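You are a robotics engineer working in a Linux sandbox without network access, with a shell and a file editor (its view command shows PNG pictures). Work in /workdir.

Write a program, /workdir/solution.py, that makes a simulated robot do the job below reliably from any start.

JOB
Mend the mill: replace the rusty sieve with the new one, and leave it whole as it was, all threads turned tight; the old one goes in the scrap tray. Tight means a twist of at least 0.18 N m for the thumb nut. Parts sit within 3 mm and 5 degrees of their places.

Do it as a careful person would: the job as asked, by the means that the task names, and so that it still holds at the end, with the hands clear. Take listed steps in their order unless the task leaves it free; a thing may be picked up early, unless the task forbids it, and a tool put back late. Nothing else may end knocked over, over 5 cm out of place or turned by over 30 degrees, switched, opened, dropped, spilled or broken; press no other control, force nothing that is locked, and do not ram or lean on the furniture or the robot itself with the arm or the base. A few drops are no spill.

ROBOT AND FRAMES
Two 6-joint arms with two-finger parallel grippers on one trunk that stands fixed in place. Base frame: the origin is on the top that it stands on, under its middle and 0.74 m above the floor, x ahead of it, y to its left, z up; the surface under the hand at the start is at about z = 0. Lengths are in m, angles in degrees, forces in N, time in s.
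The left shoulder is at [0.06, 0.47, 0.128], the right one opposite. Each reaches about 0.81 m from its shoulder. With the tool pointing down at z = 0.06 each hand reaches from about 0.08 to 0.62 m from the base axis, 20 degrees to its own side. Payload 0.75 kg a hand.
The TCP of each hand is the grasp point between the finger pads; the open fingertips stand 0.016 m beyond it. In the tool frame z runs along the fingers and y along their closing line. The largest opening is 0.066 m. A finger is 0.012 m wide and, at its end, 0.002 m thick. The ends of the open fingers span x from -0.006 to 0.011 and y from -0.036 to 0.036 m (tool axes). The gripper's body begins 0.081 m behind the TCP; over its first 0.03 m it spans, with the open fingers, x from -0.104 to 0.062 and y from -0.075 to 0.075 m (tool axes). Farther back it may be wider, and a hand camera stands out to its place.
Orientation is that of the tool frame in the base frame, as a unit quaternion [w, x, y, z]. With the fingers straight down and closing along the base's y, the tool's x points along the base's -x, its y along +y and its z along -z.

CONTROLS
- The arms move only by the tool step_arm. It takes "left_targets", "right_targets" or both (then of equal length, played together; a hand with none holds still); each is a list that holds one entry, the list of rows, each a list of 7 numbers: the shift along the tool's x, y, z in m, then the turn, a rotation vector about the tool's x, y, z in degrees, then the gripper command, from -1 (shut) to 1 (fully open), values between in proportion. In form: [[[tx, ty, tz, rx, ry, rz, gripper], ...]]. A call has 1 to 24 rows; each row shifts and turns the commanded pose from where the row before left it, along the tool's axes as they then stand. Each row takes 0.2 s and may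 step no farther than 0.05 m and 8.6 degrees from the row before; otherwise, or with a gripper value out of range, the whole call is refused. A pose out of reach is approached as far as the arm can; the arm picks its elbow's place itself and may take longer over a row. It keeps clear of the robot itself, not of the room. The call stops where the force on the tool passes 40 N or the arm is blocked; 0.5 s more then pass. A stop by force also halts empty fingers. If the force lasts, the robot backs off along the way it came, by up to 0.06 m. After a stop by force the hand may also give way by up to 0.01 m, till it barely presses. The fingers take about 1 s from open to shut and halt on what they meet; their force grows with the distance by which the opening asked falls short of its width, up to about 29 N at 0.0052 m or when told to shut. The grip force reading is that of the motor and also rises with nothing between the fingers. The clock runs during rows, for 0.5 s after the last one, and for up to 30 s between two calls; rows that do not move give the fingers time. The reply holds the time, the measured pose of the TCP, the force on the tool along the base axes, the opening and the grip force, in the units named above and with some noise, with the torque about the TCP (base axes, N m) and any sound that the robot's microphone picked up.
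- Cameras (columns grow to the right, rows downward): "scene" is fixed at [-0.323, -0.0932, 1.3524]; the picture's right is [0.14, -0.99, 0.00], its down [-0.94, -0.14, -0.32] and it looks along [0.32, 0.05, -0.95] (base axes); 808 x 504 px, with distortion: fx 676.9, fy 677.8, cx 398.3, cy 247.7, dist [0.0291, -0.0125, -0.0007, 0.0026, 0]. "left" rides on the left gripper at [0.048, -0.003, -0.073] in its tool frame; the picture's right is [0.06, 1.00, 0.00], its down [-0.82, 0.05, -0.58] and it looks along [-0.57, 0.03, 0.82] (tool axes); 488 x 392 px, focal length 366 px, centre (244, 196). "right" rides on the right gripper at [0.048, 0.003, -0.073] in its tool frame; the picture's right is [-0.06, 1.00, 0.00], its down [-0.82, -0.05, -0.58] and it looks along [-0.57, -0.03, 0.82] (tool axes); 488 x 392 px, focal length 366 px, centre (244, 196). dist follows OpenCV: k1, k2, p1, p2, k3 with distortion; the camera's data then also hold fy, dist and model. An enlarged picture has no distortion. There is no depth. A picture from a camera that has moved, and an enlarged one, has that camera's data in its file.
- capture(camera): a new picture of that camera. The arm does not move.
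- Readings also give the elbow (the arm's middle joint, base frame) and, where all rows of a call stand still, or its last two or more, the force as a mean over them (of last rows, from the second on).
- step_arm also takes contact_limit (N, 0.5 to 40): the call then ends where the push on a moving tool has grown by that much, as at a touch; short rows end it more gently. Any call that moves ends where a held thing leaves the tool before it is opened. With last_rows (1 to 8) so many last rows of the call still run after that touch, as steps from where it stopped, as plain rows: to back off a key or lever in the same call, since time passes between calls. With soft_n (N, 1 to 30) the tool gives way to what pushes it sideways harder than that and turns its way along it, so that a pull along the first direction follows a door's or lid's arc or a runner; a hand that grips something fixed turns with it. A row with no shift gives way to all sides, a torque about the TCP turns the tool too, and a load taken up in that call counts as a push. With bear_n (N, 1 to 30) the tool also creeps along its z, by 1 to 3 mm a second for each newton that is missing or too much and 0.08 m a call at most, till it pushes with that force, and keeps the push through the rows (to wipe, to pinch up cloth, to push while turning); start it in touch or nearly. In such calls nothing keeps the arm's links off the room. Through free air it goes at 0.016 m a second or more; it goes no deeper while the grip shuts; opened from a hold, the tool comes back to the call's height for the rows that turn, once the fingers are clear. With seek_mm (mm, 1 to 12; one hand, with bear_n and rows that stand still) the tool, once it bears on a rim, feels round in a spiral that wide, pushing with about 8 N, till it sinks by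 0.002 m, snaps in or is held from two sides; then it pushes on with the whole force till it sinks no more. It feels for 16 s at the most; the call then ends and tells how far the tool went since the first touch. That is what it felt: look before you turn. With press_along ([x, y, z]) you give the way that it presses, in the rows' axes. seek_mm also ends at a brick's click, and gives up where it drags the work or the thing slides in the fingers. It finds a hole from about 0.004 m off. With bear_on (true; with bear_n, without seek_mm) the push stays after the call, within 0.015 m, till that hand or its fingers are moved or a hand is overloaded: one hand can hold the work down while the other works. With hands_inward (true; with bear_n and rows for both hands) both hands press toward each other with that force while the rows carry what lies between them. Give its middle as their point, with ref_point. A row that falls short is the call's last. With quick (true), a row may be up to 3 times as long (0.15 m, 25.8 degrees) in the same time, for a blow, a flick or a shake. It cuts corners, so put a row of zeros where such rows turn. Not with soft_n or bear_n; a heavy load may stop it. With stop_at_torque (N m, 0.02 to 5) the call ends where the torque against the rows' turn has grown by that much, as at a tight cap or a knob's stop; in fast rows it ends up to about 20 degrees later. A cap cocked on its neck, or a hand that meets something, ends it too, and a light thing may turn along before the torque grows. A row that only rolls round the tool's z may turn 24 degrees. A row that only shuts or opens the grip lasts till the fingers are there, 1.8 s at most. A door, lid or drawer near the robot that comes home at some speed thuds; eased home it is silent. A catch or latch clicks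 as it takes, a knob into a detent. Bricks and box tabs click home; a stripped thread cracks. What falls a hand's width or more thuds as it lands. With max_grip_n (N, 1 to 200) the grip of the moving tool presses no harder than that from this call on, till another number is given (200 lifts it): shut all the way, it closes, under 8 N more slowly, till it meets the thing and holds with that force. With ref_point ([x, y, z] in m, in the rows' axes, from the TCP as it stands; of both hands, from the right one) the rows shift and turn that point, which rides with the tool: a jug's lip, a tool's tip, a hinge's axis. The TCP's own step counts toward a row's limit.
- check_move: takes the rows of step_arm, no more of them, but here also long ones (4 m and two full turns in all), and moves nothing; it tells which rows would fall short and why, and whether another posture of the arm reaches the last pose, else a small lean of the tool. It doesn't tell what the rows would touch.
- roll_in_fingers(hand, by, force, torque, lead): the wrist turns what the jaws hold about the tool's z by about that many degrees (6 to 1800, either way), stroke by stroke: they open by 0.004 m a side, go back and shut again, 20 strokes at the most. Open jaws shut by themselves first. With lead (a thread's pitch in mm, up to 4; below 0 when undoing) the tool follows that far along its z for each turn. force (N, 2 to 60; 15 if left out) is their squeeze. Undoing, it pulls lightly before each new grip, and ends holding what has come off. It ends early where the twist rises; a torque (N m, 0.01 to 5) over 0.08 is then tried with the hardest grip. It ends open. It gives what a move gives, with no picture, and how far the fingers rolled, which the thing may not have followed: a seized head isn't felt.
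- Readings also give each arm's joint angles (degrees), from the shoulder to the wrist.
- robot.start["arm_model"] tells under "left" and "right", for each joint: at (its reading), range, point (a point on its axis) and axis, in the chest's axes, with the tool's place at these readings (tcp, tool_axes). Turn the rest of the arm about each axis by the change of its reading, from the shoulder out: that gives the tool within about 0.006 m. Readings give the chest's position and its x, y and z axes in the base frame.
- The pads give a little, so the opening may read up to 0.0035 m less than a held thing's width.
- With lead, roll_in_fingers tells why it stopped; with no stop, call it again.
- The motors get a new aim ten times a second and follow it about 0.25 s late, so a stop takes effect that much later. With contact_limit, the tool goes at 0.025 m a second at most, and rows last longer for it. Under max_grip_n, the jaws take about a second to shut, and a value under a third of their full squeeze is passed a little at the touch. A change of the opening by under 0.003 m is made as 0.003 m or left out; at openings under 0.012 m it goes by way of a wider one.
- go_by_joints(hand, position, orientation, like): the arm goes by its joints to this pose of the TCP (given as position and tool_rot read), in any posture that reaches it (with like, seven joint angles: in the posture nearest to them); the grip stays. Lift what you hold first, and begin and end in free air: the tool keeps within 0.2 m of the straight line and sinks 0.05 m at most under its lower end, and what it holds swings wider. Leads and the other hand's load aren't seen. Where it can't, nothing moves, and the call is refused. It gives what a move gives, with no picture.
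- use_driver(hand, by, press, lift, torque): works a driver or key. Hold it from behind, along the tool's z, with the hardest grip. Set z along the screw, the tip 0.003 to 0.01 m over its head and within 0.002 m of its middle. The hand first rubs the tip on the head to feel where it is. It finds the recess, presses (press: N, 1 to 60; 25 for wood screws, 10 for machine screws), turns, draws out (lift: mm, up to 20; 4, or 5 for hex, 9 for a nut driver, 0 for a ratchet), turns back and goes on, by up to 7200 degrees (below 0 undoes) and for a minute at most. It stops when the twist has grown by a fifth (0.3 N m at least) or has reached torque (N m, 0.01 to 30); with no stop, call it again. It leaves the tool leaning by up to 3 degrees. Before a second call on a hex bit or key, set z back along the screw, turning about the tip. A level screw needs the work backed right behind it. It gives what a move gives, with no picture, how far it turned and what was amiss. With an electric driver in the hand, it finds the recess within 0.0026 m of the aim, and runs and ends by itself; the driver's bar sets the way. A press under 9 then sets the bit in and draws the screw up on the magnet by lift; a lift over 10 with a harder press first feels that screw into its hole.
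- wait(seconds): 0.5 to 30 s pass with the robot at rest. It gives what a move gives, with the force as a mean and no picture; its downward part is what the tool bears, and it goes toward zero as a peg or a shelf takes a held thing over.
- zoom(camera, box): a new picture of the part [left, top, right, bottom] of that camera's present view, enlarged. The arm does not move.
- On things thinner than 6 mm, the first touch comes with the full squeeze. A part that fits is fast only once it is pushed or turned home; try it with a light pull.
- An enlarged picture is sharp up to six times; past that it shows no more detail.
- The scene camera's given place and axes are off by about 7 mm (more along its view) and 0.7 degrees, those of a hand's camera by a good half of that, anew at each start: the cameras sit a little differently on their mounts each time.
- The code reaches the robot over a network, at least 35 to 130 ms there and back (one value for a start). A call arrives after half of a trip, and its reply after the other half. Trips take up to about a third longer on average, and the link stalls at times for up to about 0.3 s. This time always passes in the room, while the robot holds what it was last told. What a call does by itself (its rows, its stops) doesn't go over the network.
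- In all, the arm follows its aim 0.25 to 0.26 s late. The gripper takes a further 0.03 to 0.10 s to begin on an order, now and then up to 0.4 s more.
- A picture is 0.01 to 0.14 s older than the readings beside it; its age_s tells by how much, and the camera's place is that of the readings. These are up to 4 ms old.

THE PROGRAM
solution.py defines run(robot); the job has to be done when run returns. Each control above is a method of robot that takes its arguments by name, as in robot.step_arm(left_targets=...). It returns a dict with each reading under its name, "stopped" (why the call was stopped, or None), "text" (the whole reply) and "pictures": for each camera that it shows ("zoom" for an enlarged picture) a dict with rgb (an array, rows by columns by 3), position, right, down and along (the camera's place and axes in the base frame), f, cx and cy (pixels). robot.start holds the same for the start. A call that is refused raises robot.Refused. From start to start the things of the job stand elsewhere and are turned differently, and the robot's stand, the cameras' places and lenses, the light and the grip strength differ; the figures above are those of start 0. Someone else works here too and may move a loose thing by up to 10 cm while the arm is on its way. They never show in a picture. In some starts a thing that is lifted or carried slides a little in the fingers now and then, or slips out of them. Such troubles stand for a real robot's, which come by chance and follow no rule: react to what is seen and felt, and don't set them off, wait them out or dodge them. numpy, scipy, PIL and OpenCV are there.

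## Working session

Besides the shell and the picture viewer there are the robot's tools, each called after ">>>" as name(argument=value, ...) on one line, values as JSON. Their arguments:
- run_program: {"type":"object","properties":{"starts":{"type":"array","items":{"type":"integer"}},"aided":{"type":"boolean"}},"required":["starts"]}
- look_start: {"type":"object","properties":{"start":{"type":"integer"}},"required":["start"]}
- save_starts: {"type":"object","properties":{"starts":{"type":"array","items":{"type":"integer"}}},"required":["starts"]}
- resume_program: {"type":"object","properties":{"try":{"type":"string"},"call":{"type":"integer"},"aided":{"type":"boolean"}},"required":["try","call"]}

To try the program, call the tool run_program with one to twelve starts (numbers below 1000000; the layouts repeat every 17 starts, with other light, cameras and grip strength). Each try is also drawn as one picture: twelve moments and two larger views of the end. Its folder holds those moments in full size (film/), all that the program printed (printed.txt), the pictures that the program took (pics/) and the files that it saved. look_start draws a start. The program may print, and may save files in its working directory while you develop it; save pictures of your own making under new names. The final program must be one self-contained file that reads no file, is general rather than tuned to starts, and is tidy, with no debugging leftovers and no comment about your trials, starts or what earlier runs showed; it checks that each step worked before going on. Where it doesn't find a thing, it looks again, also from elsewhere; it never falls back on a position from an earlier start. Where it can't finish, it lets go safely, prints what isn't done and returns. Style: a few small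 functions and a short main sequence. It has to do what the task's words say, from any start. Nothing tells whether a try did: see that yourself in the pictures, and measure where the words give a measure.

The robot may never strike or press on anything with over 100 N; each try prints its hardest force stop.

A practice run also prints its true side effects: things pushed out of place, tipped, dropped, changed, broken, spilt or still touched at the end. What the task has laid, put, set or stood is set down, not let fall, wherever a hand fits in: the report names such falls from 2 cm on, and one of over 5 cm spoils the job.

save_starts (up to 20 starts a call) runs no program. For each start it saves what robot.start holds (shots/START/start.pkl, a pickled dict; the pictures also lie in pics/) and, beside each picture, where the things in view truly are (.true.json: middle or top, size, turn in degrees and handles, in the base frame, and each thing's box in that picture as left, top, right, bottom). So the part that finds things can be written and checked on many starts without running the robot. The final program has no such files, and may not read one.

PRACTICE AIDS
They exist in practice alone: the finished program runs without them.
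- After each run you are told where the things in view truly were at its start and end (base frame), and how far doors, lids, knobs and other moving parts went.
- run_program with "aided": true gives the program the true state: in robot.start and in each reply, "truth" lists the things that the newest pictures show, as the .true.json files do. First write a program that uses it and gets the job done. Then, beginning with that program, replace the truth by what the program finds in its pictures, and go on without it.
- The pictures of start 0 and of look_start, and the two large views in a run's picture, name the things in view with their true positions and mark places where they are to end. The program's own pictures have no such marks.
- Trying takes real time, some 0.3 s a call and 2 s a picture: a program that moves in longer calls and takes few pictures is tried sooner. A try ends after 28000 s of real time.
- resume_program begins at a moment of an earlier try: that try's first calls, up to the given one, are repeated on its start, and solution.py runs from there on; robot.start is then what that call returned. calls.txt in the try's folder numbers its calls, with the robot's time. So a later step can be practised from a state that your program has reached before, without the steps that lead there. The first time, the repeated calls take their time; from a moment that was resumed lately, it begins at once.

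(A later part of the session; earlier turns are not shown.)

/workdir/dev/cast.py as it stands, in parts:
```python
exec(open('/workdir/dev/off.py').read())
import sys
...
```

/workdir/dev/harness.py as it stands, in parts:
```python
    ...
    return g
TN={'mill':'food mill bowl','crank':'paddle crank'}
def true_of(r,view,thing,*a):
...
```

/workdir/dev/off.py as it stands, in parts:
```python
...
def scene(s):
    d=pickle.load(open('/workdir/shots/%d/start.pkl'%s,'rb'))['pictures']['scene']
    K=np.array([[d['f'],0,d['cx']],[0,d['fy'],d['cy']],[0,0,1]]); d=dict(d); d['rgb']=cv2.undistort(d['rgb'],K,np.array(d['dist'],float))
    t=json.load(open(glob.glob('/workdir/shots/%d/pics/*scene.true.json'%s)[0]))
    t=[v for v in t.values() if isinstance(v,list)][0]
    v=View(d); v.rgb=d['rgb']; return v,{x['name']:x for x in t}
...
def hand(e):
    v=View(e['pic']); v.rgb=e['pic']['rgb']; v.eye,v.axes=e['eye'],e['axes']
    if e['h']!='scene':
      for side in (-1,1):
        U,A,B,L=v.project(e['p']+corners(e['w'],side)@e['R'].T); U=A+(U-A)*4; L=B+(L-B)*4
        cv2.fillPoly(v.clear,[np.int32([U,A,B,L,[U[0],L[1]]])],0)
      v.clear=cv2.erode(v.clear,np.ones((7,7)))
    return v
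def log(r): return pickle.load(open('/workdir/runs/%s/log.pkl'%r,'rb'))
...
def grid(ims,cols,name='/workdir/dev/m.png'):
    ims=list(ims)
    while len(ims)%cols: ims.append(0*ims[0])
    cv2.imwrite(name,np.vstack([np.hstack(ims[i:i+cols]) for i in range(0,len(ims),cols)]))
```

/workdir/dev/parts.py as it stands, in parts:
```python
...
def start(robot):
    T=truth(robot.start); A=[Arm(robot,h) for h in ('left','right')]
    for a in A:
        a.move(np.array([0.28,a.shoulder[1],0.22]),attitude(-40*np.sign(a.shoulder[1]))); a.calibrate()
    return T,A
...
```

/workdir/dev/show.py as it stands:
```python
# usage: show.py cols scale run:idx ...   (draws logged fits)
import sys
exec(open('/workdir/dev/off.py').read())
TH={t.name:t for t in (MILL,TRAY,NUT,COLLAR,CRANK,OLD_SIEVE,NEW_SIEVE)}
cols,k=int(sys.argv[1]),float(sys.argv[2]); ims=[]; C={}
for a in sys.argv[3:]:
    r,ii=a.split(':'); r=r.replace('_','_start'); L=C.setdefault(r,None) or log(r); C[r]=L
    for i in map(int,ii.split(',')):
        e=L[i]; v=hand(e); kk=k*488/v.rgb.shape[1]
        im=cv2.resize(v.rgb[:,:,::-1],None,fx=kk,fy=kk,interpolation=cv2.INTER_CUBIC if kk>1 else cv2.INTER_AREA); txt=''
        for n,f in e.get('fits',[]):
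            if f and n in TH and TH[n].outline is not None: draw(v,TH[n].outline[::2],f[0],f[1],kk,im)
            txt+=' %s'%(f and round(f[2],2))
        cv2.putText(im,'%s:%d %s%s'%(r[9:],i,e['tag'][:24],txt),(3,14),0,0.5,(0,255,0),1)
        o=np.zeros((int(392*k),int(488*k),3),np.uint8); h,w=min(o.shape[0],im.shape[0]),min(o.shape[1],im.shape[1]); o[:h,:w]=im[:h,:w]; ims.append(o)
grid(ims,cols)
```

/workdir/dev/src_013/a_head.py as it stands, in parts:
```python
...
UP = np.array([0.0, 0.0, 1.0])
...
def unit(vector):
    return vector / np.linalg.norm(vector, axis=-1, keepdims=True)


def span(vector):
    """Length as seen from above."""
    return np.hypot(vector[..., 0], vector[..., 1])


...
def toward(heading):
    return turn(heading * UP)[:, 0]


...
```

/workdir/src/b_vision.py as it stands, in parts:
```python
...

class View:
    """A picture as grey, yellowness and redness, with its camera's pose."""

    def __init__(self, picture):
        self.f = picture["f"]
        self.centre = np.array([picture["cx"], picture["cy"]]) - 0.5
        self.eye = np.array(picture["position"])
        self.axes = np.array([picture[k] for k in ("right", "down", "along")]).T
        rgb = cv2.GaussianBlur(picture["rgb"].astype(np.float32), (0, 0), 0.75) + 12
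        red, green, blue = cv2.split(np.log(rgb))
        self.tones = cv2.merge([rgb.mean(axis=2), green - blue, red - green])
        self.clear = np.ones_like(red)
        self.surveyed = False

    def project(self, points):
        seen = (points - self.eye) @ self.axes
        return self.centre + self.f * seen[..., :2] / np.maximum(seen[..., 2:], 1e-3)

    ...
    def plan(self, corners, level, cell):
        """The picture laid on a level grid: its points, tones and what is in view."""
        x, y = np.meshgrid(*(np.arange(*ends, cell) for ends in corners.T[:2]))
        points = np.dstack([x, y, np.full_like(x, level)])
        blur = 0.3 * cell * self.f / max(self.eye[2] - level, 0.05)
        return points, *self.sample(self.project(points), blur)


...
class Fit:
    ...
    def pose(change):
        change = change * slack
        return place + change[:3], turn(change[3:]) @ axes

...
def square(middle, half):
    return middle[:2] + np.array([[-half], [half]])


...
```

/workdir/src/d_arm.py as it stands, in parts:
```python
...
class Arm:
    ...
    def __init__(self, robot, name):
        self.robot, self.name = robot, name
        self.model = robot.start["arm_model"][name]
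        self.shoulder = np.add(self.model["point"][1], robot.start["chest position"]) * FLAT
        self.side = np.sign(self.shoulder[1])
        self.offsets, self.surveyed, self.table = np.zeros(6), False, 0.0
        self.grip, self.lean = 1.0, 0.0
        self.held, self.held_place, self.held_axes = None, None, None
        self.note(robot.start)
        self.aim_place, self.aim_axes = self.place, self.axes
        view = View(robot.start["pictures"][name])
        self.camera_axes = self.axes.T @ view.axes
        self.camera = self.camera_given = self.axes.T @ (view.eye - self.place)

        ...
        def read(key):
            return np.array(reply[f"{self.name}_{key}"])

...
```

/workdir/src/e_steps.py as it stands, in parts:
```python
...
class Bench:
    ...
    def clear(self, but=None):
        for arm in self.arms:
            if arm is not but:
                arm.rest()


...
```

```bash
cd /workdir; for s in 20 30; do echo "=== $s"; grep -v roll runs/019_start$s/printed.txt | grep -B5 -A9 -m3 FAILED | cut -c1-170; done
```

```text
=== 20
 326.1 #310 . . < fit_thing crank [189.7  32.4  36.7] = Fit([188.9  32.9  37.4] tilt 0.1 q 0.90 seen 1.00) pic 54 true [183  21  38] yaw -113.0 tilt 1
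 331.9 #316 . . < sink left [188.9  30.4  76.4] = None 1.6,-1.0,28.3|11,5 0.3,-0.5,16.1|11,6 0.5,-0.6,8.1|11,5 0.3,-0.3,3.8|11,5 -0.2,0.3,1.6|11,6 -0.3,0.2,0.3|12,6
 340.6 #323 . . < rise left 0.06432 = None 0.2,0.7,-60.1|-9,-9 0.1,0.3,-50.8|-12,-11 -0.3,-0.2,-38.2|-11,-8 -0.8,-0.2,-26.7|-11,-10 0.3,-0.4,-14.0|-11,-9 0.2,-0.6,-1.9|-1
 340.6 #323 . > set_down left [305.  420.   -1.3]
 344.0 #325 . . NOTE ['stopped in row 7 (left hand): the held thing left the tool; the commanded pose is now the measured one']
 344.0 #325 . . FAILED the crank slipped from the fingers
Mishap: the crank slipped from the fingers.
 344.0 #325 > back_off 
 346.6 #326 > take_off crank
 346.6 #326 . > free_spot left crank
 346.6 #326 . < free_spot left crank = [305.  420.   -1.3]
 346.6 #326 . > pick left crank
 346.6 #326 . . > locate left crank
 351.4 #329 . . . < find_in crank -0.001295 = None pic 55 true [188  43  -5] yaw -176.0 tilt 75
 355.3 #332 . . . < find_in crank 0 = None pic 56 true [188  43  -5] yaw -176.0 tilt 75
--
 384.4 #360 . . . < find_in crank 0 = None pic 70 true [188  43  -5] yaw -176.0 tilt 75
 386.0 #362 . . . < find_in crank 0 = None pic 71 true [188  43  -5] yaw -176.0 tilt 75
 387.8 #364 . . . < find_in crank 0 = None pic 72 true [188  43  -5] yaw -176.0 tilt 75
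 389.5 #366 . . . < find_in crank 0 = None pic 73 true [188  43  -5] yaw -176.0 tilt 75
 391.1 #368 . . . < find_in crank 0 = None pic 74 true [188  43  -5] yaw -176.0 tilt 75
 391.1 #368 . . . FAILED the crank was not found
Mishap: the crank was not found.
 391.1 #368 > back_off 
 394.2 #369 > take_off crank
 394.2 #369 . > free_spot left crank
 394.2 #369 . < free_spot left crank = [305.  420.   -1.3]
 394.2 #369 . > pick left crank
 394.2 #369 . . > locate left crank
 397.4 #371 . . . < find_in crank -0.001295 = None pic 75 true [188  43  -5] yaw -176.0 tilt 75
 400.6 #373 . . . < find_in crank 0 = None pic 76 true [188  43  -5] yaw -176.0 tilt 75
--
 430.6 #401 . . . < find_in crank 0 = None pic 90 true [188  43  -5] yaw -176.0 tilt 75
 432.4 #403 . . . < find_in crank 0 = Fit([ 229.7 -211.2    0. ] tilt 0.0 q 0.64 seen 0.25) pic 91 true [188  43  -5] yaw -176.0 tilt 75
 434.0 #405 . . . < find_in crank 0 = None pic 92 true [188  43  -5] yaw -176.0 tilt 75
 435.8 #407 . . . < find_in crank 0 = None pic 93 true [188  43  -5] yaw -176.0 tilt 75
 437.4 #409 . . . < find_in crank 0 = None pic 94 true [188  43  -5] yaw -176.0 tilt 75
 437.4 #409 . . . FAILED the crank was not found
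Mishap: the crank was not found.
 437.4 #409 > back_off 
 440.6 #410 > take_off crank
 440.6 #410 . > free_spot left crank
 440.6 #410 . < free_spot left crank = [305.  420.   -1.3]
 440.6 #410 . > pick left crank
 440.6 #410 . . > locate left crank
 443.6 #412 . . . < find_in crank -0.001295 = None pic 95 true [188  43  -5] yaw -176.0 tilt 75
 447.6 #415 . . . < find_in crank 0 = None pic 96 true [188  43  -5] yaw -176.0 tilt 75
=== 30
 304.6 #262 . . > knob_bearing left [230.   63.2  37.8]
 305.6 #264 . . < knob_bearing left [230.   63.2  37.8] = -99.15
 309.7 #268 . . < fit_thing crank [230.   63.2  37.8] = Fit([229.6  62.5  38.2] tilt 0.1 q 0.95 seen 1.00) pic 53 true [222  48  38] yaw -100.0 tilt 1
 315.9 #274 . . < sink left [229.6  60.   77.2] = None 1.1,-0.2,28.8|11,6 1.3,0.3,16.4|11,5 1.2,-0.4,8.0|12,6 -0.1,-0.1,4.3|12,6 -0.2,0.1,2.6|12,4 -0.2,-0.5,0.3|11,5
 321.0 #278 . . . NOTE ['stopped in row 1 (left hand): the held thing left the tool; the commanded pose is now the measured one']
 321.0 #278 . . . FAILED the crank slipped from the fingers
Mishap: the crank slipped from the fingers.
 321.0 #278 > back_off 
 321.0 #278 . > let_go left thumb nut
 327.0 #283 . . < rise left 0.025 = None 0.1,0.6,-58.6|-9,-10 0.1,0.5,-47.2|-11,-8 0.1,0.2,-16.6|-13,-2 -0.2,0.9,-6.8|-11,-9 0.2,-0.3,1.5|-11,-8
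 331.6 #285 > take_off crank
 331.6 #285 . > free_spot left crank
 331.6 #285 . < free_spot left crank = [350.  475.   -0.5]
 331.6 #285 . > pick left crank
 331.6 #285 . . > locate left mill
--
 456.1 #393 . . < fit_thing new sieve [  44.3 -169.7   -0. ] = Fit([  43.2 -168.5   -0.8] tilt 0.3 q 0.83 seen 0.62) pic 69 true [  44 -167    0] yaw -105.0 tilt 0
 462.2 #399 . . < sink right [  44.8 -166.6   25.2] = None -0.5,0.8,25.9|6,8 -0.0,0.3,14.5|6,7 0.4,-0.2,7.1|6,7 -0.1,-0.1,3.8|6,8 0.2,0.3,1.6|6,7 -0.1,-0.3,-0.3|5,7
 466.0 #402 . . < rise right 0.012 = None -0.6,-3.0,-4.2|-6,-12 -0.3,-0.7,0.0|-6,-12
 466.0 #402 . > slip_on right 70
 468.2 #403 . . NOTE ['stopped in row 5 (right hand): the held thing left the tool; the commanded pose is now the measured one']
 468.2 #403 . . FAILED the new sieve slipped from the fingers
Mishap: the new sieve slipped from the fingers.
 468.2 #403 > back_off 
 472.5 #405 > put_on new sieve
 472.5 #405 . > locate right mill
 478.6 #409 . . < find_in mill -0.001699 = Fit([228.7  59.3  -1.7] tilt 0.3 q 0.96 seen 0.94) pic 70 true [216 111   0] yaw -80.0 tilt 0
 478.6 #409 . < locate right mill = [229.1  59.2  -1.7]
 482.3 #412 . > check_mill right
 482.3 #413 . . < fit_thing mill [229.1  59.2  -1.7] = Fit([226.8  59.6  -1.9] tilt 0.2 q 0.96 seen 0.38) pic 71 true [216 111   0] yaw -80.0 tilt 0
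 482.3 #413 . < check_mill right = [226.8  59.4  -1.9]
--
 562.9 #486 . . < fit_thing crank [350.9 475.1  -0.9] = Fit([351.3 475.1  -1.4] tilt 0.1 q 0.89 seen 1.00) pic 83 true [360 469   0] yaw -11.0 tilt 0
 568.2 #491 . . < sink left [353.8 475.   37.6] = None 1.3,-2.0,24.4|6,6 -0.1,-0.6,12.4|5,7 0.4,-0.1,6.0|5,6 0.1,-0.2,3.4|6,6 -0.8,0.1,0.5|6,4
 573.3 #496 . . < rise left 0.012 = None -1.2,-0.0,-1.1|5,2 -1.0,0.1,0.2|2,-2 -0.3,0.1,-0.2|2,-0 -1.3,-0.4,-2.8|-5,-10
 573.3 #496 . > slip_on left -90.28
 579.4 #500 . . < fit_thing crank [230.3  61.4 121.7] = Fit([230.2  63.2 124.4] tilt 1.0 q 0.52 seen 0.70) pic 84 true [219  43 107] yaw -114.0 tilt 10
 579.4 #500 . . FAILED the crank cannot be made out in the fingers
Mishap: the crank cannot be made out in the fingers.
 579.4 #500 > back_off 
 582.1 #502 . < rise left 0.02 = None 0.8,0.7,-8.3|-8,-9 0.7,0.6,1.0|-8,-9
 582.1 #502 . > free_spot left crank
 582.1 #502 . < free_spot left crank = [350.  475.   -0.5]
 582.1 #502 . > set_down left [350.  475.   -0.5]
 587.4 #505 . . < fit_thing crank [355.5 474.4  51.5] = Fit([354.  474.4  51.7] tilt 1.0 q 0.33 seen 0.72) pic 85 true [370 466  31] yaw -24.0 tilt 12
 587.4 #505 . . FAILED the crank cannot be made out in the fingers
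Cannot back off: the crank cannot be made out in the fingers.
```

```bash
cd /workdir; python3 dev/show.py 3 1 019_20:56,57,91 019_30:83,84,85; for s in 21 33; do echo "=== $s"; grep -v roll runs/019_start$s/printed.txt | grep -B4 -A22 FAILED | grep -E 'FAILED|NOTE|true|> (slip|set)' | cut -c1-170; done; grep -h 'hold \[' runs/019_start*/printed.txt | awk '{$1="";$2="";print}' | python3 -c "
import sys,re,numpy as np
for l in sys.stdin:
    n=[float(x) for x in re.findall(r'-?\d+\.\d*',l)]
    if np.linalg.norm(np.subtract(n[:3],n[3:6]))>2 or np.linalg.norm(n[7:9])>2.5: print(l.strip())
"
```

```text
=== 21
 422.9 #378 . > slip_on right 75
 425.1 #379 . . NOTE ['stopped in row 5 (right hand): the held thing left the tool; the commanded pose is now the measured one']
 425.1 #379 . . FAILED the new sieve slipped from the fingers
 435.0 #385 . . < find_in mill -0.001072 = Fit([209.8  68.3  -1.2] tilt 0.1 q 0.95 seen 0.95) pic 67 true [209 119   0] yaw -88.0 tilt 0
 439.1 #389 . . < fit_thing mill [210.   68.1  -1.1] = Fit([209.8  67.5  -0.9] tilt 0.2 q 0.98 seen 0.36) pic 68 true [209 119   0] yaw -88.0 tilt 0
 444.9 #393 . . . < find_in new sieve -0.001072 = Fit([  15.4 -239.1   -0.5] tilt 0.5 q 0.92 seen 1.00) pic 69 true [  19 -237    0] yaw -53.0 tilt 0
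 447.1 #396 . . . < find_in new sieve -0.001072 = Fit([  15.8 -239.1   -0.4] tilt 0.4 q 0.87 seen 1.00) pic 70 true [  19 -237    0] yaw -53.0 tilt 0
 453.1 #401 . . < fit_thing new sieve [  15.8 -239.    -0.4] = Fit([  15.7 -238.8   -1.2] tilt 0.1 q 0.84 seen 0.60) pic 71 true [  19 -237    0] yaw -53.0 tilt 0
 462.1 #409 . > slip_on right 75
 467.9 #413 . . < fit_thing new sieve [208.2  68.1 108.9] = Fit([208.3  68.6 109.3] tilt 0.7 q 0.88 seen 0.42) pic 72 true [211  70 110] yaw -72.0 tilt 1
 467.9 #414 . . . < fit_thing mill [209.8  67.2  -1.1] = Fit([209.6  67.3  -0.6] tilt 0.1 q 0.81 seen 0.06) pic 73 true [209 119   0] yaw -88.0 tilt 0
 531.2 #473 . > slip_on left -90.63
 533.3 #474 . . NOTE ['stopped in row 5 (left hand): the held thing left the tool; the commanded pose is now the measured one']
 533.3 #474 . . FAILED the crank slipped from the fingers
 534.7 #476 . . < find_in mill 0 = Fit([213.7  72.    3. ] tilt 0.3 q 0.68 seen 1.00) pic 81 true [209 118   0] yaw -88.0 tilt 0
 540.2 #480 . . < find_in mill -0.0007024 = Fit([214.1  72.5  -0.8] tilt 0.3 q 0.92 seen 0.95) pic 82 true [209 118   0] yaw -88.0 tilt 0
 543.4 #482 . . . < find_in crank -0.0007024 = Fit([279.2 383.4  -1.1] tilt 0.0 q 0.82 seen 1.00) pic 83 true [285 366   0] yaw -62.0 tilt 0
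 546.6 #485 . . . < find_in crank -0.0007024 = Fit([266.2 326.2  -1.4] tilt 0.0 q 0.93 seen 0.94) pic 84 true [269 304   0] yaw -69.0 tilt 0
 549.4 #488 . . . < find_in crank 0 = Fit([270.8 322.1  -0.1] tilt 1.6 q 0.73 seen 1.00) pic 85 true [270 304   0] yaw -69.0 tilt 0
 551.6 #490 . . . < find_in crank -0.0007024 = Fit([264.7 323.7  -0.4] tilt 0.1 q 0.83 seen 1.00) pic 86 true [270 304   0] yaw -69.0 tilt 0
 555.0 #493 . . . < find_in crank -0.0007024 = Fit([265.6 321.4  -1.5] tilt 0.0 q 0.85 seen 1.00) pic 87 true [270 304   0] yaw -69.0 tilt 0
 562.8 #500 . . < fit_thing crank [265.6 321.3  -1.5] = Fit([265.1 320.9  -1.8] tilt 0.1 q 0.89 seen 1.00) pic 89 true [270 304   0] yaw -69.0 tilt 0
 572.8 #509 . > slip_on left -90.21
=== 33
 313.2 #299 . . < fit_thing crank [222.2   3.2  37.9] = Fit([222.7   1.6  38.1] tilt 0.2 q 0.90 seen 1.00) pic 47 true [219  -7  38] yaw -98.0 tilt 1
 328.0 #314 . . . NOTE ['stopped in row 3 (right hand): the held thing left the tool; the commanded pose is now the measured one']
 328.0 #314 . . . FAILED the crank slipped from the fingers
 344.5 #326 . . . < find_in mill -0.0004226 = Fit([221.6   1.9  -0.2] tilt 0.1 q 0.92 seen 1.00) pic 48 true [210  54   0] yaw -78.0 tilt 0
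 352.7 #333 . . < fit_thing crank [221.7   2.   37.8] = Fit([222.9   0.5  38.4] tilt 0.2 q 0.90 seen 1.00) pic 50 true [219  -8  38] yaw -96.0 tilt 1
 371.1 #351 . > set_down right [ 440.  -415.    -0.4]
 377.8 #356 . . < fit_thing crank [ 443.5 -413.5   55.1] = Fit([ 442.5 -413.8   55.2] tilt 0.4 q 0.87 seen 0.72) pic 51 true [ 458 -413   56] yaw -10.0 tilt 0
. . hold [-0.3 0. 21. ] -> [-2.9 -0. 20.8] w 0.0286 tilt [-1.8 -0.1 -0. ]
. . hold [ 3.1 -0. 18.8] -> [ 3.8 0.1 21.5] w 0.0213 tilt [ 0.2 0.4 -0. ]
```

View /workdir/dev/m.png

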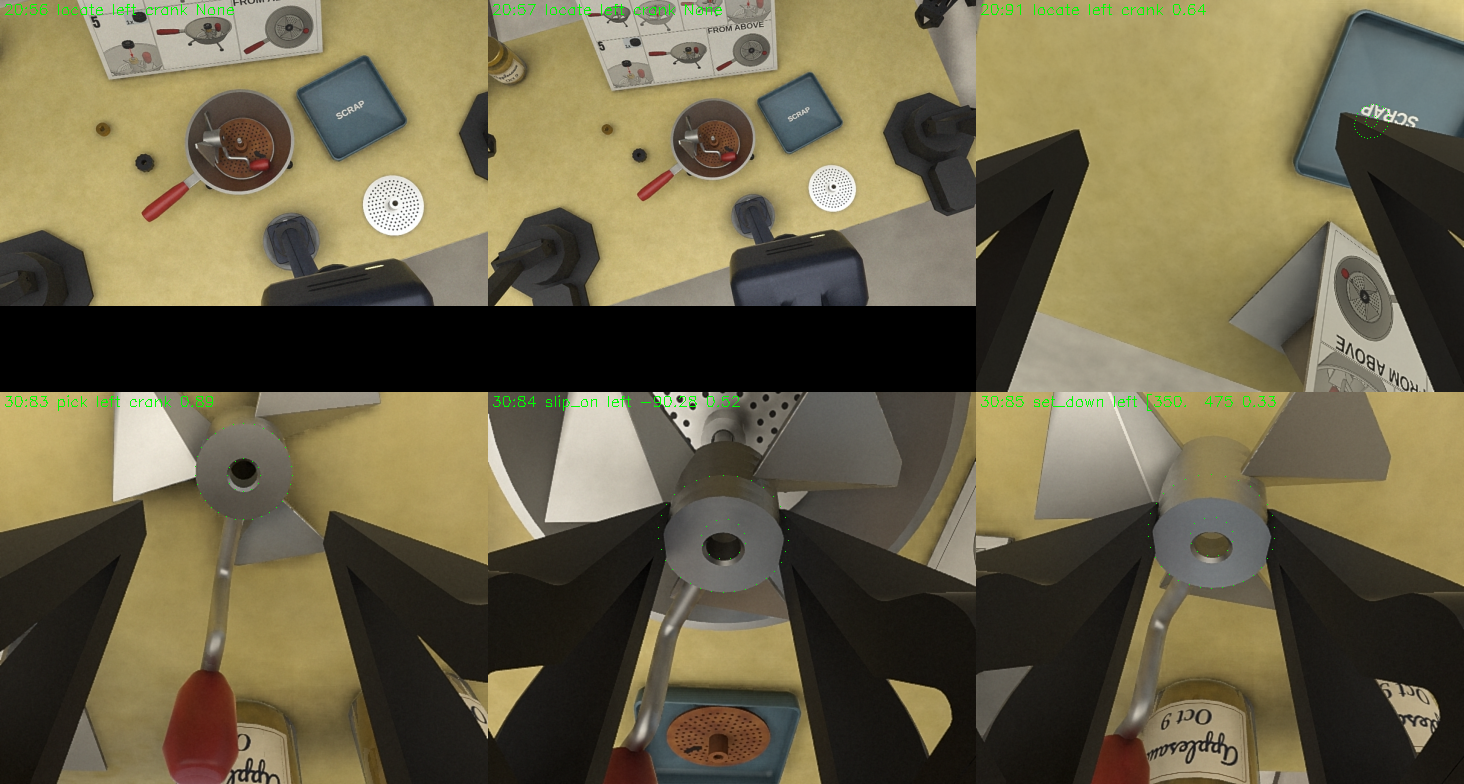

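```bash
cd /workdir; cat > dev/crop.py <<'E'
exec(open('/workdir/dev/off.py').read())
import sys
L=log('019_start17'); ims=[]
def crops(name,off,half,n):
    out=[]
    for i,e in enumerate(L):
        if e['h']=='scene': continue
        t={t['name']:t for t in e['truth'] or []}.get(name)
        if not t: continue
        v=hand(e); c=np.array(t['centre'])
        if off: c=c+0.056*toward(t['yaw'])+0.03*UP
        u=v.project(c); d=np.linalg.norm(c-v.eye); s=half*v.f/d
        if min(u[0],u[1],488-u[0],392-u[1])<0.7*s or not v.clear[int(u[1]),int(u[0])]: continue
        el=np.degrees(np.arcsin((v.eye[2]-c[2])/d))
        out.append((el+200*d,i,el,cv2.warpAffine(v.rgb[:,:,::-1],np.array([[120/s,0,120-120/s*u[0]],[0,120/s,120-120/s*u[1]]]),(240,240),flags=cv2.INTER_CUBIC)))
    out.sort(key=lambda x:x[0])
    for _,i,el,im in out[:n]:
        im=np.uint8(255*(im/255.)**0.6); cv2.putText(im,'%d el %.0f'%(i,el),(3,14),0,0.5,(0,255,0),1); ims.append(im)
crops('thumb nut',0,0.035,6); crops('paddle crank',1,0.04,12)
grid(ims,6)
print([t for t in L[50]['truth'] if t['name'] in('paddle crank','thumb nut')])
E
python3 dev/crop.py
```

```text
[{'name': 'paddle crank', 'centre': [0.198, 0.058, 0.088], 'size': [0.134, 0.095, 0.096], 'yaw': -99.0, 'tilt': 1, 'foot_top_z': [0.038, 0.137]}, {'name': 'thumb nut', 'centre': [0.23, 0.254, 0.06], 'size': [0.032, 0.032, 0.019], 'yaw': 73.0, 'tilt': 1, 'foot_top_z': [0.051, 0.07]}]
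```

View /workdir/dev/m.png

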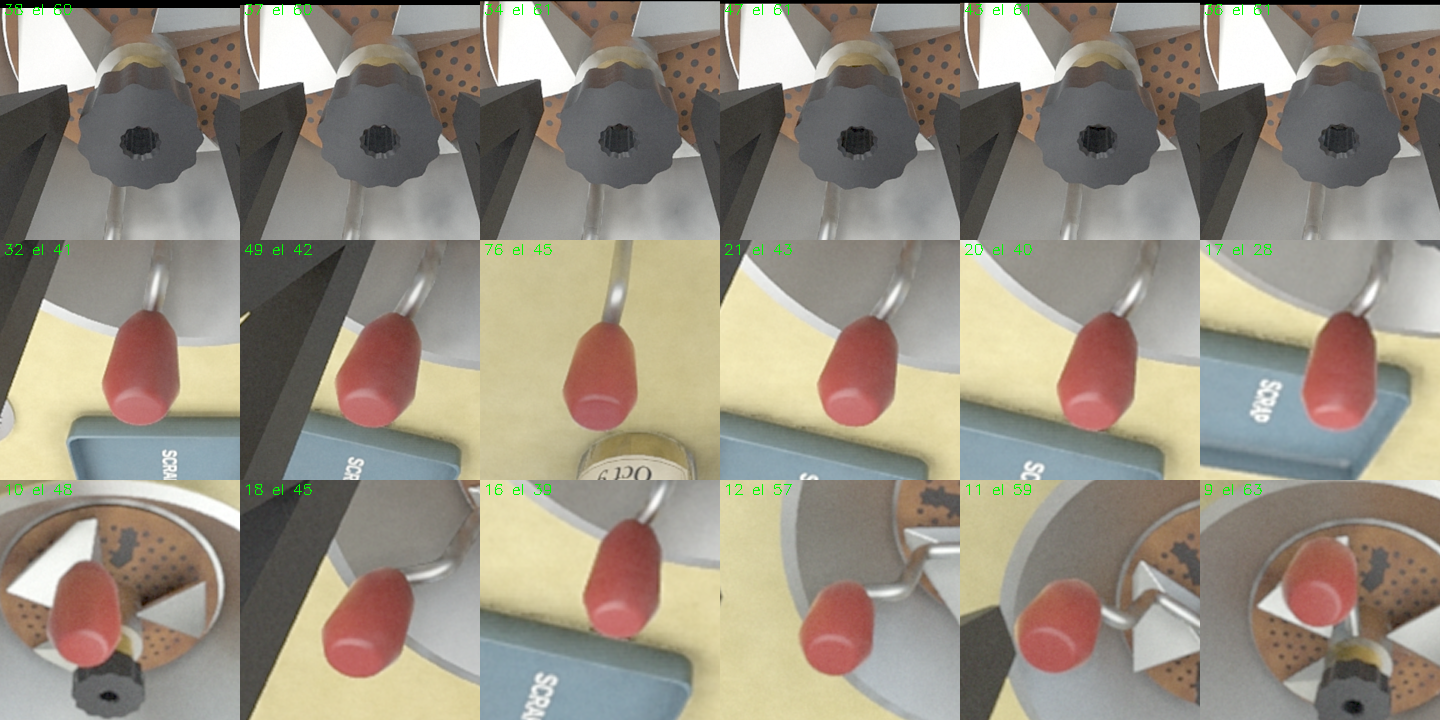

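```bash
cd /workdir; python3 - <<'E'
import re
p='src/b_vision.py'; s=open(p).read()
s=s.replace('''        self.tones = cv2.merge([rgb.mean(axis=2), green - blue, red - green])
''','''        self.tones = cv2.merge([rgb.mean(axis=2), green - blue, red - green])
        cast = self.tones[..., 1:] - TABLE_HUE
        table = (abs(cast) < [0.16, 0.13]).all(axis=2) & (self.tones[..., 0] > 110)
        if table.mean() > 0.15:
            self.tones[..., 1:] -= np.median(cast[table], axis=0)
''').replace('''class View:
    """A picture as grey, yellowness and redness, with its camera's pose."""
''','''TABLE_HUE = np.float32([0.4, 0.09])


class View:
    """A picture as grey, yellowness and redness, less its colour cast, with its camera's pose."""
''')
open(p,'w').write(s)
E
cat > dev/knob.py <<'E'
exec(open('/workdir/dev/off.py').read())
from scipy.optimize import least_squares
def planes(v,colour,c,size):
    pts,t,cl=v.plan(square(c,0.06),c[2],0.0005)
    m=np.uint8(colour(*cv2.split(t))&cl); m=cv2.morphologyEx(m,cv2.MORPH_OPEN,cv2.getStructuringElement(cv2.MORPH_ELLIPSE,(9,9)))
    n,lab,st,cen=cv2.connectedComponentsWithStats(m)
    if n<2: return None
    k=1+np.argmin(np.linalg.norm(cen[1:]-120,axis=1))
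    if (cv2.dilate(np.uint8(lab==k),np.ones((5,5)))&~cl).any() or np.linalg.norm(cen[k]-120)>25: return None
    P=pts[lab==k]; d=np.array([toward(a) for a in range(0,360,15)]); p=P[(P@d.T).argmax(0)]
    u=unit(np.cross(p-v.eye,np.cross(UP,d))); u*=np.sign((u*d).sum(1))[:,None]
    return np.c_[u,u@v.eye]
D=[]
for d in sorted(glob.glob('runs/019_start*')):
    L=log(d[5:]); i=[k for k,e in enumerate(L) if e['tag'].startswith('knob_b')][0]; h=L[i]['h']
    mill=[f for e in L[:i] for n,f in e.get('fits',[]) if n=='mill' and f and e['h']==h][-1][0]
    t={t['name']:t for t in L[i]['truth']}['paddle crank']; c=mill+0.07*toward(t['yaw'])+0.12*UP
    Q=[q for e in L[i-3:i+1]+[e for e in L[i+1:52] if e['tag'].startswith(('locate','knob'))] if e['h']==h for q in [planes(hand(e),is_red,c,0)] if q is not None]
    D.append((np.vstack(Q),c,mill)); 
def res(x):
    pr=x[:8].reshape(4,2); out=[]
    for k,(Q,c,m) in enumerate(D):
        cc=np.r_[c[:2]+x[8+2*k:10+2*k],m[2]+0.038]; u=Q[:,:3]
        out.append(Q[:,3]-u@cc-(pr[:,0]*span(u)[:,None]+pr[:,1]*u[:,2:]).max(1))
    return np.concatenate(out)*1e3
r=least_squares(res,np.r_[.005,.062,.01,.07,.012,.09,.008,.099,np.zeros(24)],loss='cauchy',f_scale=0.7,x_scale=1e-3)
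print(r.x[:8].reshape(4,2)*1e3,np.median(abs(r.fun)),[len(d[0])//24 for d in D],[round(span(c[:2]+r.x[8+2*k:10+2*k]-m[:2])*1e3,1) for k,(Q,c,m) in enumerate(D)])
s=pickle.load(open('shots/0/start.pkl','rb')); print(s['arm_model']['left'])
print(scene(0)[1].values())
E
python3 dev/knob.py
```

```text
[[ 5.57 61.53]
 [ 8.86 68.6 ]
 [10.58 88.24]
 [ 7.23 96.8 ]] 0.4435190217733434 [6, 7, 4, 6, 7, 7, 3, 4, 7, 7, 7, 9] [np.float64(70.1), np.float64(69.7), np.float64(70.6), np.float64(70.2), np.float64(69.7), np.float64(70.1), np.float64(70.0), np.float64(69.3), np.float64(68.9), np.float64(70.7), np.float64(68.1), np.float64(73.6)]
{'at': [50.02, 9.11, 0.0, 63.3, 0.0, 108.28, 49.9], 'range': [[-175.0, 175.0], [-104.0, 70.0], [0.0, 0.0], [2.0, 178.0], [-175.0, 175.0], [-105.0, 126.0], [-175.0, 175.0]], 'point': [[0.06, 0.47, -0.048], [0.06, 0.47, 0.0], [0.06, 0.47, 0.0], [0.1283, 0.3886, 0.2868], [0.2508, 0.2425, 0.3473], [0.312, 0.1694, 0.3775], [0.3112, 0.1704, 0.2728]], 'axis': [[0.0, 0.0, -1.0], [0.7663, 0.6425, 0.0], [0.0, 0.0, 0.0], [0.7663, 0.6425, 0.0], [-0.6125, 0.7304, -0.3023], [0.7663, 0.6425, 0.0], [0.0077, -0.0091, 0.9999]], 'slides': [False, False, False, False, False, False, False], 'tcp': [0.3106, 0.1713, 0.1778], 'tool_axes': [[-1.0, 0.0013, 0.0069], [0.0014, 1.0, 0.0091], [-0.0069, 0.0091, -0.9999]]}
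dict_values([{'name': 'food mill bowl', 'centre': [0.192, 0.122, 0.046], 'size': [0.289, 0.194, 0.091], 'yaw': -80.0, 'tilt': 0, 'foot_top_z': [0.0, 0.091], 'box': [268, 137, 411, 231]}, {'name': 'new sieve', 'centre': [0.018, -0.193, 0.012], 'size': [0.113, 0.113, 0.024], 'yaw': -113.0, 'tilt': 0, 'foot_top_z': [0.0, 0.024], 'box': [453, 269, 509, 323]}, {'name': 'paddle crank', 'centre': [0.198, 0.06, 0.088], 'size': [0.134, 0.095, 0.096], 'yaw': -100.0, 'tilt': 0, 'foot_top_z': [0.04, 0.136], 'box': [341, 165, 402, 210]}, {'name': 'thumb nut', 'centre': [0.202, 0.073, 0.091], 'size': [0.032, 0.032, 0.019], 'yaw': -80.0, 'tilt': 0, 'foot_top_z': [0.082, 0.101], 'box': [355, 169, 372, 187]}, {'name': 'rusty sieve', 'centre': [0.202, 0.073, 0.048], 'size': [0.113, 0.113, 0.024], 'yaw': -80.0, 'tilt': 0, 'foot_top_z': [0.036, 0.06], 'box': [338, 164, 392, 214]}, {'name': 'scrap', 'top': [0.203, -0.269, 0.004], 'size': [0.154, 0.154], 'yaw': -87.0}, {'name': 'food mill leaflet', 'centre': [0.493, 0.033, 0.133], 'size': [0.42, 0.193, 0.265], 'yaw': -88.0, 'tilt': 0, 'foot_top_z': [0.0, 0.265], 'box': [303, -11, 517, 126]}, {'name': 'scrap tray', 'centre': [0.203, -0.269, 0.011], 'size': [0.16, 0.16, 0.022], 'yaw': -87.0, 'tilt': 0, 'foot_top_z': [0.0, 0.022], 'box': [487, 175, 568, 255]}])
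```

```bash
cd /workdir; cat > dev/yaws.py <<'E'
import pickle,glob,sys,numpy as np
for d in sorted(glob.glob('runs/%s_start*'%sys.argv[1])):
    L=pickle.load(open(d+'/log.pkl','rb')); out=[]; last=None
    for i,e in enumerate(L):
        t={t['name']:t for t in e['truth'] or []}
        if 'paddle crank' in t and 'food mill bowl' in t and abs(t['paddle crank']['foot_top_z'][0]-0.039)<0.003:
            tag=e['tag'].split()[0] if e['tag'] else ''
            x=(t['paddle crank']['yaw']-t['food mill bowl']['yaw']+20+180)%360-180
            s=t.get('new sieve'); y=s and s['centre'][2]>0.04 and (s['yaw']-t['food mill bowl']['yaw']+180)%360-180
            if e['tag'].startswith('is_seated') and 'sieve' not in e['tag'] or not out: out.append('%s %+.0f (mill %.0f at %s, sieve %s)'%(e['tag'][-6:],x,t['food mill bowl']['yaw'],t['food mill bowl']['centre'][:2],y))
    print(d[9:],*out,sep=' | ')
E
python3 dev/yaws.py 019; grep -h -E 'bearing.* =|> slip_on' runs/019_start22/printed.txt runs/019_start17/printed.txt runs/019_start19/printed.txt| cut -c1-100
```

```text
start17 | ready  +0 (mill -80 at [0.192, 0.122], sieve False) |  crank -5 (mill -80 at [0.192, 0.12], sieve -3.0) | collar -5 (mill -80 at [0.192, 0.12], sieve -3.0) | mb nut -5 (mill -81 at [0.196, 0.117], sieve -3.0)
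start18 | ready  +0 (mill 99 at [0.2, -0.124], sieve False) |  crank +2 (mill 99 at [0.2, -0.124], sieve -45.0) | collar +2 (mill 99 at [0.2, -0.124], sieve -45.0) | mb nut +2 (mill 98 at [0.2, -0.118], sieve -44.0)
start19 | ready  +0 (mill -104 at [0.207, 0.104], sieve False) |  crank +4 (mill -99 at [0.202, 0.095], sieve -13.0) | collar +4 (mill -99 at [0.202, 0.095], sieve -13.0) | mb nut +5 (mill -103 at [0.204, 0.091], sieve -12.0)
start20 | ready  +0 (mill -93 at [0.192, 0.084], sieve False)
start21 | ready  +0 (mill -88 at [0.21, 0.118], sieve False) |  crank -6 (mill -88 at [0.209, 0.118], sieve 15.0) | collar -6 (mill -88 at [0.209, 0.118], sieve 15.0) | mb nut -6 (mill -87 at [0.21, 0.118], sieve 15.0)
start22 | ready  +0 (mill -100 at [0.19, 0.113], sieve False) |  crank -2 (mill -99 at [0.189, 0.11], sieve -1.0) | collar -2 (mill -99 at [0.189, 0.11], sieve -1.0) | mb nut -2 (mill -98 at [0.192, 0.109], sieve 0.0)
start23 | ready  +0 (mill -111 at [0.201, 0.096], sieve False)
start24 | ready  +0 (mill -101 at [0.19, 0.076], sieve False) |  crank +1 (mill -95 at [0.186, 0.063], sieve 14.0) | collar +1 (mill -95 at [0.186, 0.062], sieve 14.0) | mb nut +1 (mill -96 at [0.192, 0.06], sieve 14.0)
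start25 | ready  +0 (mill -94 at [0.189, 0.027], sieve False) |  crank -3 (mill -93 at [0.19, 0.025], sieve 10.0) | collar -3 (mill -93 at [0.19, 0.025], sieve 10.0) | mb nut -3 (mill -88 at [0.195, 0.038], sieve 10.0)
start30 | ready  +0 (mill -80 at [0.216, 0.112], sieve False)
start31 | ready  +0 (mill -99 at [0.201, -0.067], sieve False) |  crank -1 (mill -96 at [0.203, -0.066], sieve -13.0) | collar -1 (mill -96 at [0.203, -0.066], sieve -13.0) | mb nut -2 (mill -92 at [0.206, -0.06], sieve -14.0)
start33 | ready  +0 (mill -77 at [0.21, 0.06], sieve False) |  crank +0 (mill -78 at [0.21, 0.053], sieve -42.0) | collar +0 (mill -78 at [0.21, 0.053], sieve -42.0) | mb nut -1 (mill -80 at [0.21, 0.05], sieve -42.0)
   6.0 #8 . < handle_bearing  = 106.5
  42.3 #41 . < knob_bearing left [180.5  60.3  37.5] = -119
 293.4 #271 . . < knob_bearing left [180.5  59.1  37.9] = -118.2
 417.7 #384 . > slip_on right 75
 453.9 #418 . < handle_bearing  = 107
 470.5 #431 . . < knob_bearing left [301.  390.1  -0.4] = -47.7
 484.3 #444 . > slip_on left -89.21
 543.2 #506 . > slip_on left -75
 588.6 #552 . > slip_on left 81.18
  13.0 #12 . < handle_bearing  = 126
  50.7 #46 . < knob_bearing left [207.4  72.4  37.9] = -99.26
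 316.7 #267 . . < knob_bearing left [207.6  72.   37.9] = -99
 450.0 #381 . > slip_on right 75
 489.9 #418 . < handle_bearing  = 126
 505.6 #429 . . < knob_bearing left [309.7 463.9  -0.5] = -7.745
 519.2 #441 . > slip_on left -90.13
 578.0 #497 . > slip_on left -70
 628.6 #545 . > slip_on left 85.31
   6.0 #8 . < handle_bearing  = 102.8
  44.1 #44 . < knob_bearing left [203.6  63.4  37. ] = -122.9
 322.9 #305 . . < knob_bearing left [202.8  54.5  37. ] = -118
 454.4 #425 . > slip_on right 75
 494.6 #466 . < handle_bearing  = 107.7
 510.9 #480 . . < knob_bearing left [349.8 459.2  -3.6] = -23.56
 525.6 #494 . > slip_on left -90.53
 581.1 #548 . > slip_on left -70
 631.6 #600 . > slip_on left 83.99
```

```bash
cd /workdir; for s in 17 19 21 22; do awk '/> put_on crank/{f=1} /> put_on brass/{f=0} f' runs/019_start$s/printed.txt | grep -E 'knob_b.*=|fit_thing crank|> slip|sink|rise' | tail -11| cut -c1-260; echo; done
```

```text
 505.6 #429 . . < knob_bearing left [309.7 463.9  -0.5] = -7.745
 510.3 #433 . . < fit_thing crank [309.7 463.9  -0.5] = Fit([310.2 463.9  -1.1] tilt 0.2 q 0.89 seen 1.00) pic 78 true [318 460   0] yaw -9.0 tilt 0
 516.5 #439 . . < sink left [312.7 464.   37.9] = None 2.7,0.1,24.4|5,6 -0.0,-0.0,11.6|4,7 -0.5,-0.0,5.6|4,7 0.3,-0.1,2.2|4,6 0.6,0.1,0.9|5,6 0.2,-0.1,-0.4|5,7
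 519.2 #441 . . < rise left 0.012 = None -1.3,0.2,-2.4|-4,-12
 519.2 #441 . > slip_on left -90.13
 525.1 #445 . . < fit_thing crank [209.7  68.5 130.6] = Fit([209.8  68.7 128.8] tilt 1.3 q 0.91 seen 0.75) pic 79 true [199  55 128] yaw -103.0 tilt 2
 530.5 #451 . . < sink left [207.3  69.3 133.5] = None -0.3,-0.9,21.2|12,5 -0.6,-0.0,9.6|10,5 -0.2,-0.2,5.2|10,5 -0.4,0.1,2.4|10,5 -0.6,0.5,0.3|11,4
 539.0 #461 . . < sink left [207.3  69.3 125.5] = None 0.1,0.9,-1.8|8,-1 0.5,1.4,-1.1|5,-5 -0.8,-0.6,1.2|6,-6 -0.9,-1.3,0.8|8,1 -0.5,-1.8,0.1|8,3 0.2,-1.0,-0.5|5,2 -0.1,0.5,4.4|4,2 -0.3,-0.0,2.9|7,5 0.5,-0.5,1.9|9,4 -0.0,-0.1,-0.7|9,4
 548.8 #471 . . < sink left [207.3  69.3  76.5] = None 0.4,-0.1,37.2|10,4 0.7,-0.7,24.6|10,4 0.1,-0.6,13.2|10,4 -0.2,0.1,6.9|11,5 -0.2,-0.1,3.5|10,4 0.0,-0.3,1.8|10,6 0.1,0.0,0.9|11,11 0.1,-0.1,0.8|13,10 0.1,-0.2,0.8|15,14 0.3,-0.2,0.9|17,16
 553.8 #475 . . < rise left 0.025 = None 0.2,-0.1,-15.3|-10,-8 0.3,-0.4,-2.9|-10,-9
 553.8 #476 . . < fit_thing crank [207.3  71.6  37.9] = Fit([207.   70.7  38.3] tilt 0.1 q 0.77 seen 1.00) pic 81 true [196  58  38] yaw -105.0 tilt 1

 510.9 #480 . . < knob_bearing left [349.8 459.2  -3.6] = -23.56
 516.6 #486 . . < fit_thing crank [349.8 459.2  -3.6] = Fit([350.5 459.1  -4. ] tilt 0.2 q 0.94 seen 1.00) pic 76 true [363 441   0] yaw -26.0 tilt 0
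 521.8 #491 . . < sink left [353.  459.3  35. ] = None 0.3,-0.5,22.9|6,6 0.6,-1.3,11.1|6,7 0.7,-1.6,6.8|6,7 -0.8,-0.6,2.8|5,7 -0.5,0.2,0.6|6,7
 525.6 #494 . . < rise left 0.012 = None -2.1,0.6,-4.1|-5,-11 -0.0,0.6,0.6|-7,-12
 525.6 #494 . > slip_on left -90.53
 533.4 #500 . . < fit_thing crank [202.4  53.4 128.4] = Fit([202.6  52.1 128.9] tilt 0.8 q 0.86 seen 0.73) pic 77 true [186  33 129] yaw -115.0 tilt 1
 538.7 #506 . . < sink left [202.5  54.2 131.8] = None 0.3,-0.1,23.7|12,5 0.4,-0.8,11.1|11,5 0.1,0.2,5.6|11,5 0.2,0.2,3.1|12,6 0.0,-0.0,0.6|11,5
 541.1 #509 . . < sink left [202.5  54.2 123.8] = None 0.1,-0.3,4.2|11,4 -0.1,0.2,2.0|11,4 -0.1,0.1,0.5|11,5
 548.9 #517 . . < sink left [202.5  54.2  74.8] = None -0.5,-0.7,37.5|11,4 -0.1,-0.3,26.1|11,4 0.6,-0.1,13.8|11,5 0.4,-0.1,7.8|11,5 0.3,0.0,3.5|11,6 0.4,-0.1,2.4|11,5 0.2,-0.4,1.2|12,11 0.1,-0.4,1.0|14,17
 554.5 #522 . . < rise left 0.025 = None -0.2,1.1,-15.5|-11,-8 1.6,-0.6,-4.4|-13,-8 1.2,0.2,0.7|-11,-8
 554.5 #523 . . < fit_thing crank [202.7  54.5  37. ] = Fit([202.8  53.   37.7] tilt 0.1 q 0.82 seen 1.00) pic 79 true [187  34  38] yaw -115.0 tilt 1

 558.4 #496 . . < knob_bearing left [265.6 321.3  -1.5] = -68.95
 562.8 #500 . . < fit_thing crank [265.6 321.3  -1.5] = Fit([265.1 320.9  -1.8] tilt 0.1 q 0.89 seen 1.00) pic 89 true [270 304   0] yaw -69.0 tilt 0
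 568.9 #506 . . < sink left [266.6 318.9  37.2] = None 0.9,-0.9,22.8|5,7 1.2,-0.2,11.3|5,6 0.5,0.3,5.1|5,7 -0.3,-0.4,2.8|5,6 0.1,-0.7,1.0|6,7 -0.3,-0.2,-0.5|5,8
 572.8 #509 . . < rise left 0.012 = None 0.3,0.7,-4.2|-5,-13 -0.6,0.3,1.5|-5,-12
 572.8 #509 . > slip_on left -90.21
 577.6 #513 . . < fit_thing crank [215.   69.5 132. ] = Fit([215.   69.1 131.3] tilt 1.5 q 0.85 seen 0.74) pic 90 true [207  55 131] yaw -107.0 tilt 2
 583.2 #519 . . < sink left [213.4  70.3 133.4] = None 1.5,-1.5,25.0|10,3 1.1,-0.7,12.8|10,4 0.6,0.9,5.9|11,5 0.2,0.2,3.2|11,4 -0.5,0.6,0.7|12,5
 587.3 #524 . . < sink left [213.4  70.3 125.4] = None -0.4,0.4,-1.3|9,-3 -0.4,0.2,3.9|11,1 -0.3,-1.2,2.8|12,3 1.0,-0.9,1.7|13,4 0.8,0.0,0.3|8,4
 596.1 #533 . . < sink left [213.4  70.3  76.4] = None 0.6,0.4,38.2|10,5 0.7,-0.8,29.5|14,15 -0.3,0.2,14.2|10,4 -0.2,0.2,7.8|10,7 -0.5,0.3,3.8|11,6 -0.2,0.2,2.3|11,9 0.3,0.1,0.8|12,10 0.3,-0.0,0.3|13,10 0.2,0.2,-0.4|15,16
 601.6 #538 . . < rise left 0.025 = None 0.3,-0.3,-15.7|-10,-9 0.5,-0.8,-3.5|-10,-8 0.2,-0.3,0.7|-10,-8
 601.6 #539 . . < fit_thing crank [213.4  72.1  37.3] = Fit([213.2  71.1  37.8] tilt 0.1 q 0.84 seen 1.00) pic 92 true [205  56  39] yaw -114.0 tilt 1

 470.5 #431 . . < knob_bearing left [301.  390.1  -0.4] = -47.7
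 475.8 #436 . . < fit_thing crank [301.  390.1  -0.4] = Fit([301.4 390.5  -1.7] tilt 0.1 q 0.93 seen 1.00) pic 75 true [307 382   0] yaw -51.0 tilt 0
 481.7 #442 . . < sink left [303.8 389.7  37.3] = None 1.1,-0.2,25.3|5,6 0.2,0.1,11.9|5,7 0.9,0.1,6.6|5,7 0.7,0.4,2.9|5,6 -0.1,0.5,0.9|5,7 -0.1,-0.2,-0.9|4,5
 484.3 #444 . . < rise left 0.012 = None -1.0,-0.0,-2.9|-5,-11
 484.3 #444 . > slip_on left -89.21
 490.4 #449 . . < fit_thing crank [179.8  57.2 118.8] = Fit([179.6  57.  119.7] tilt 0.4 q 0.89 seen 0.73) pic 76 true [173  50 121] yaw -121.0 tilt 0
 495.5 #455 . . < sink left [179.9  55.6 131.1] = None -0.0,-1.6,17.0|9,4 0.4,-0.5,9.1|10,5 0.7,-0.4,5.4|10,5 0.6,0.7,1.5|10,4 -0.7,0.3,-0.8|9,1
 505.2 #467 . . < sink left [179.9  55.6 123.1] = None -0.7,0.3,-1.3|7,-5 -0.4,-1.1,1.8|3,-6 0.0,-1.4,0.3|6,4 0.0,-0.2,-2.0|3,3 -0.1,0.8,-2.6|-2,-5 0.2,1.1,-1.2|-3,-6 0.2,0.4,-0.0|-2,-6 -0.2,-1.4,6.9|7,5 -0.8,-0.3,3.0|8,4 -0.4,-0.4,1.1|8,5 0.1,-0.5,0.8|9,4 0.4
 513.8 #476 . . < sink left [179.9  55.6  74.1] = None 0.5,-0.2,38.7|10,4 0.1,-0.1,26.4|10,2 0.4,-0.9,15.3|10,5 -0.3,-0.7,6.8|10,6 -0.4,-0.1,3.8|11,5 -0.4,0.2,2.3|11,4 -0.4,0.1,0.5|11,6 -0.3,0.0,0.5|13,12 0.2,-1.0,0.2|15,18
 518.3 #480 . . < rise left 0.025 = None -0.2,0.6,-12.8|-10,-8 -0.6,-0.4,-1.7|-10,-9
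 518.3 #481 . . < fit_thing crank [179.7  57.6  37.5] = Fit([180.4  56.6  37.7] tilt 0.1 q 0.77 seen 1.00) pic 78 true [173  49  38] yaw -121.0 tilt 1
```

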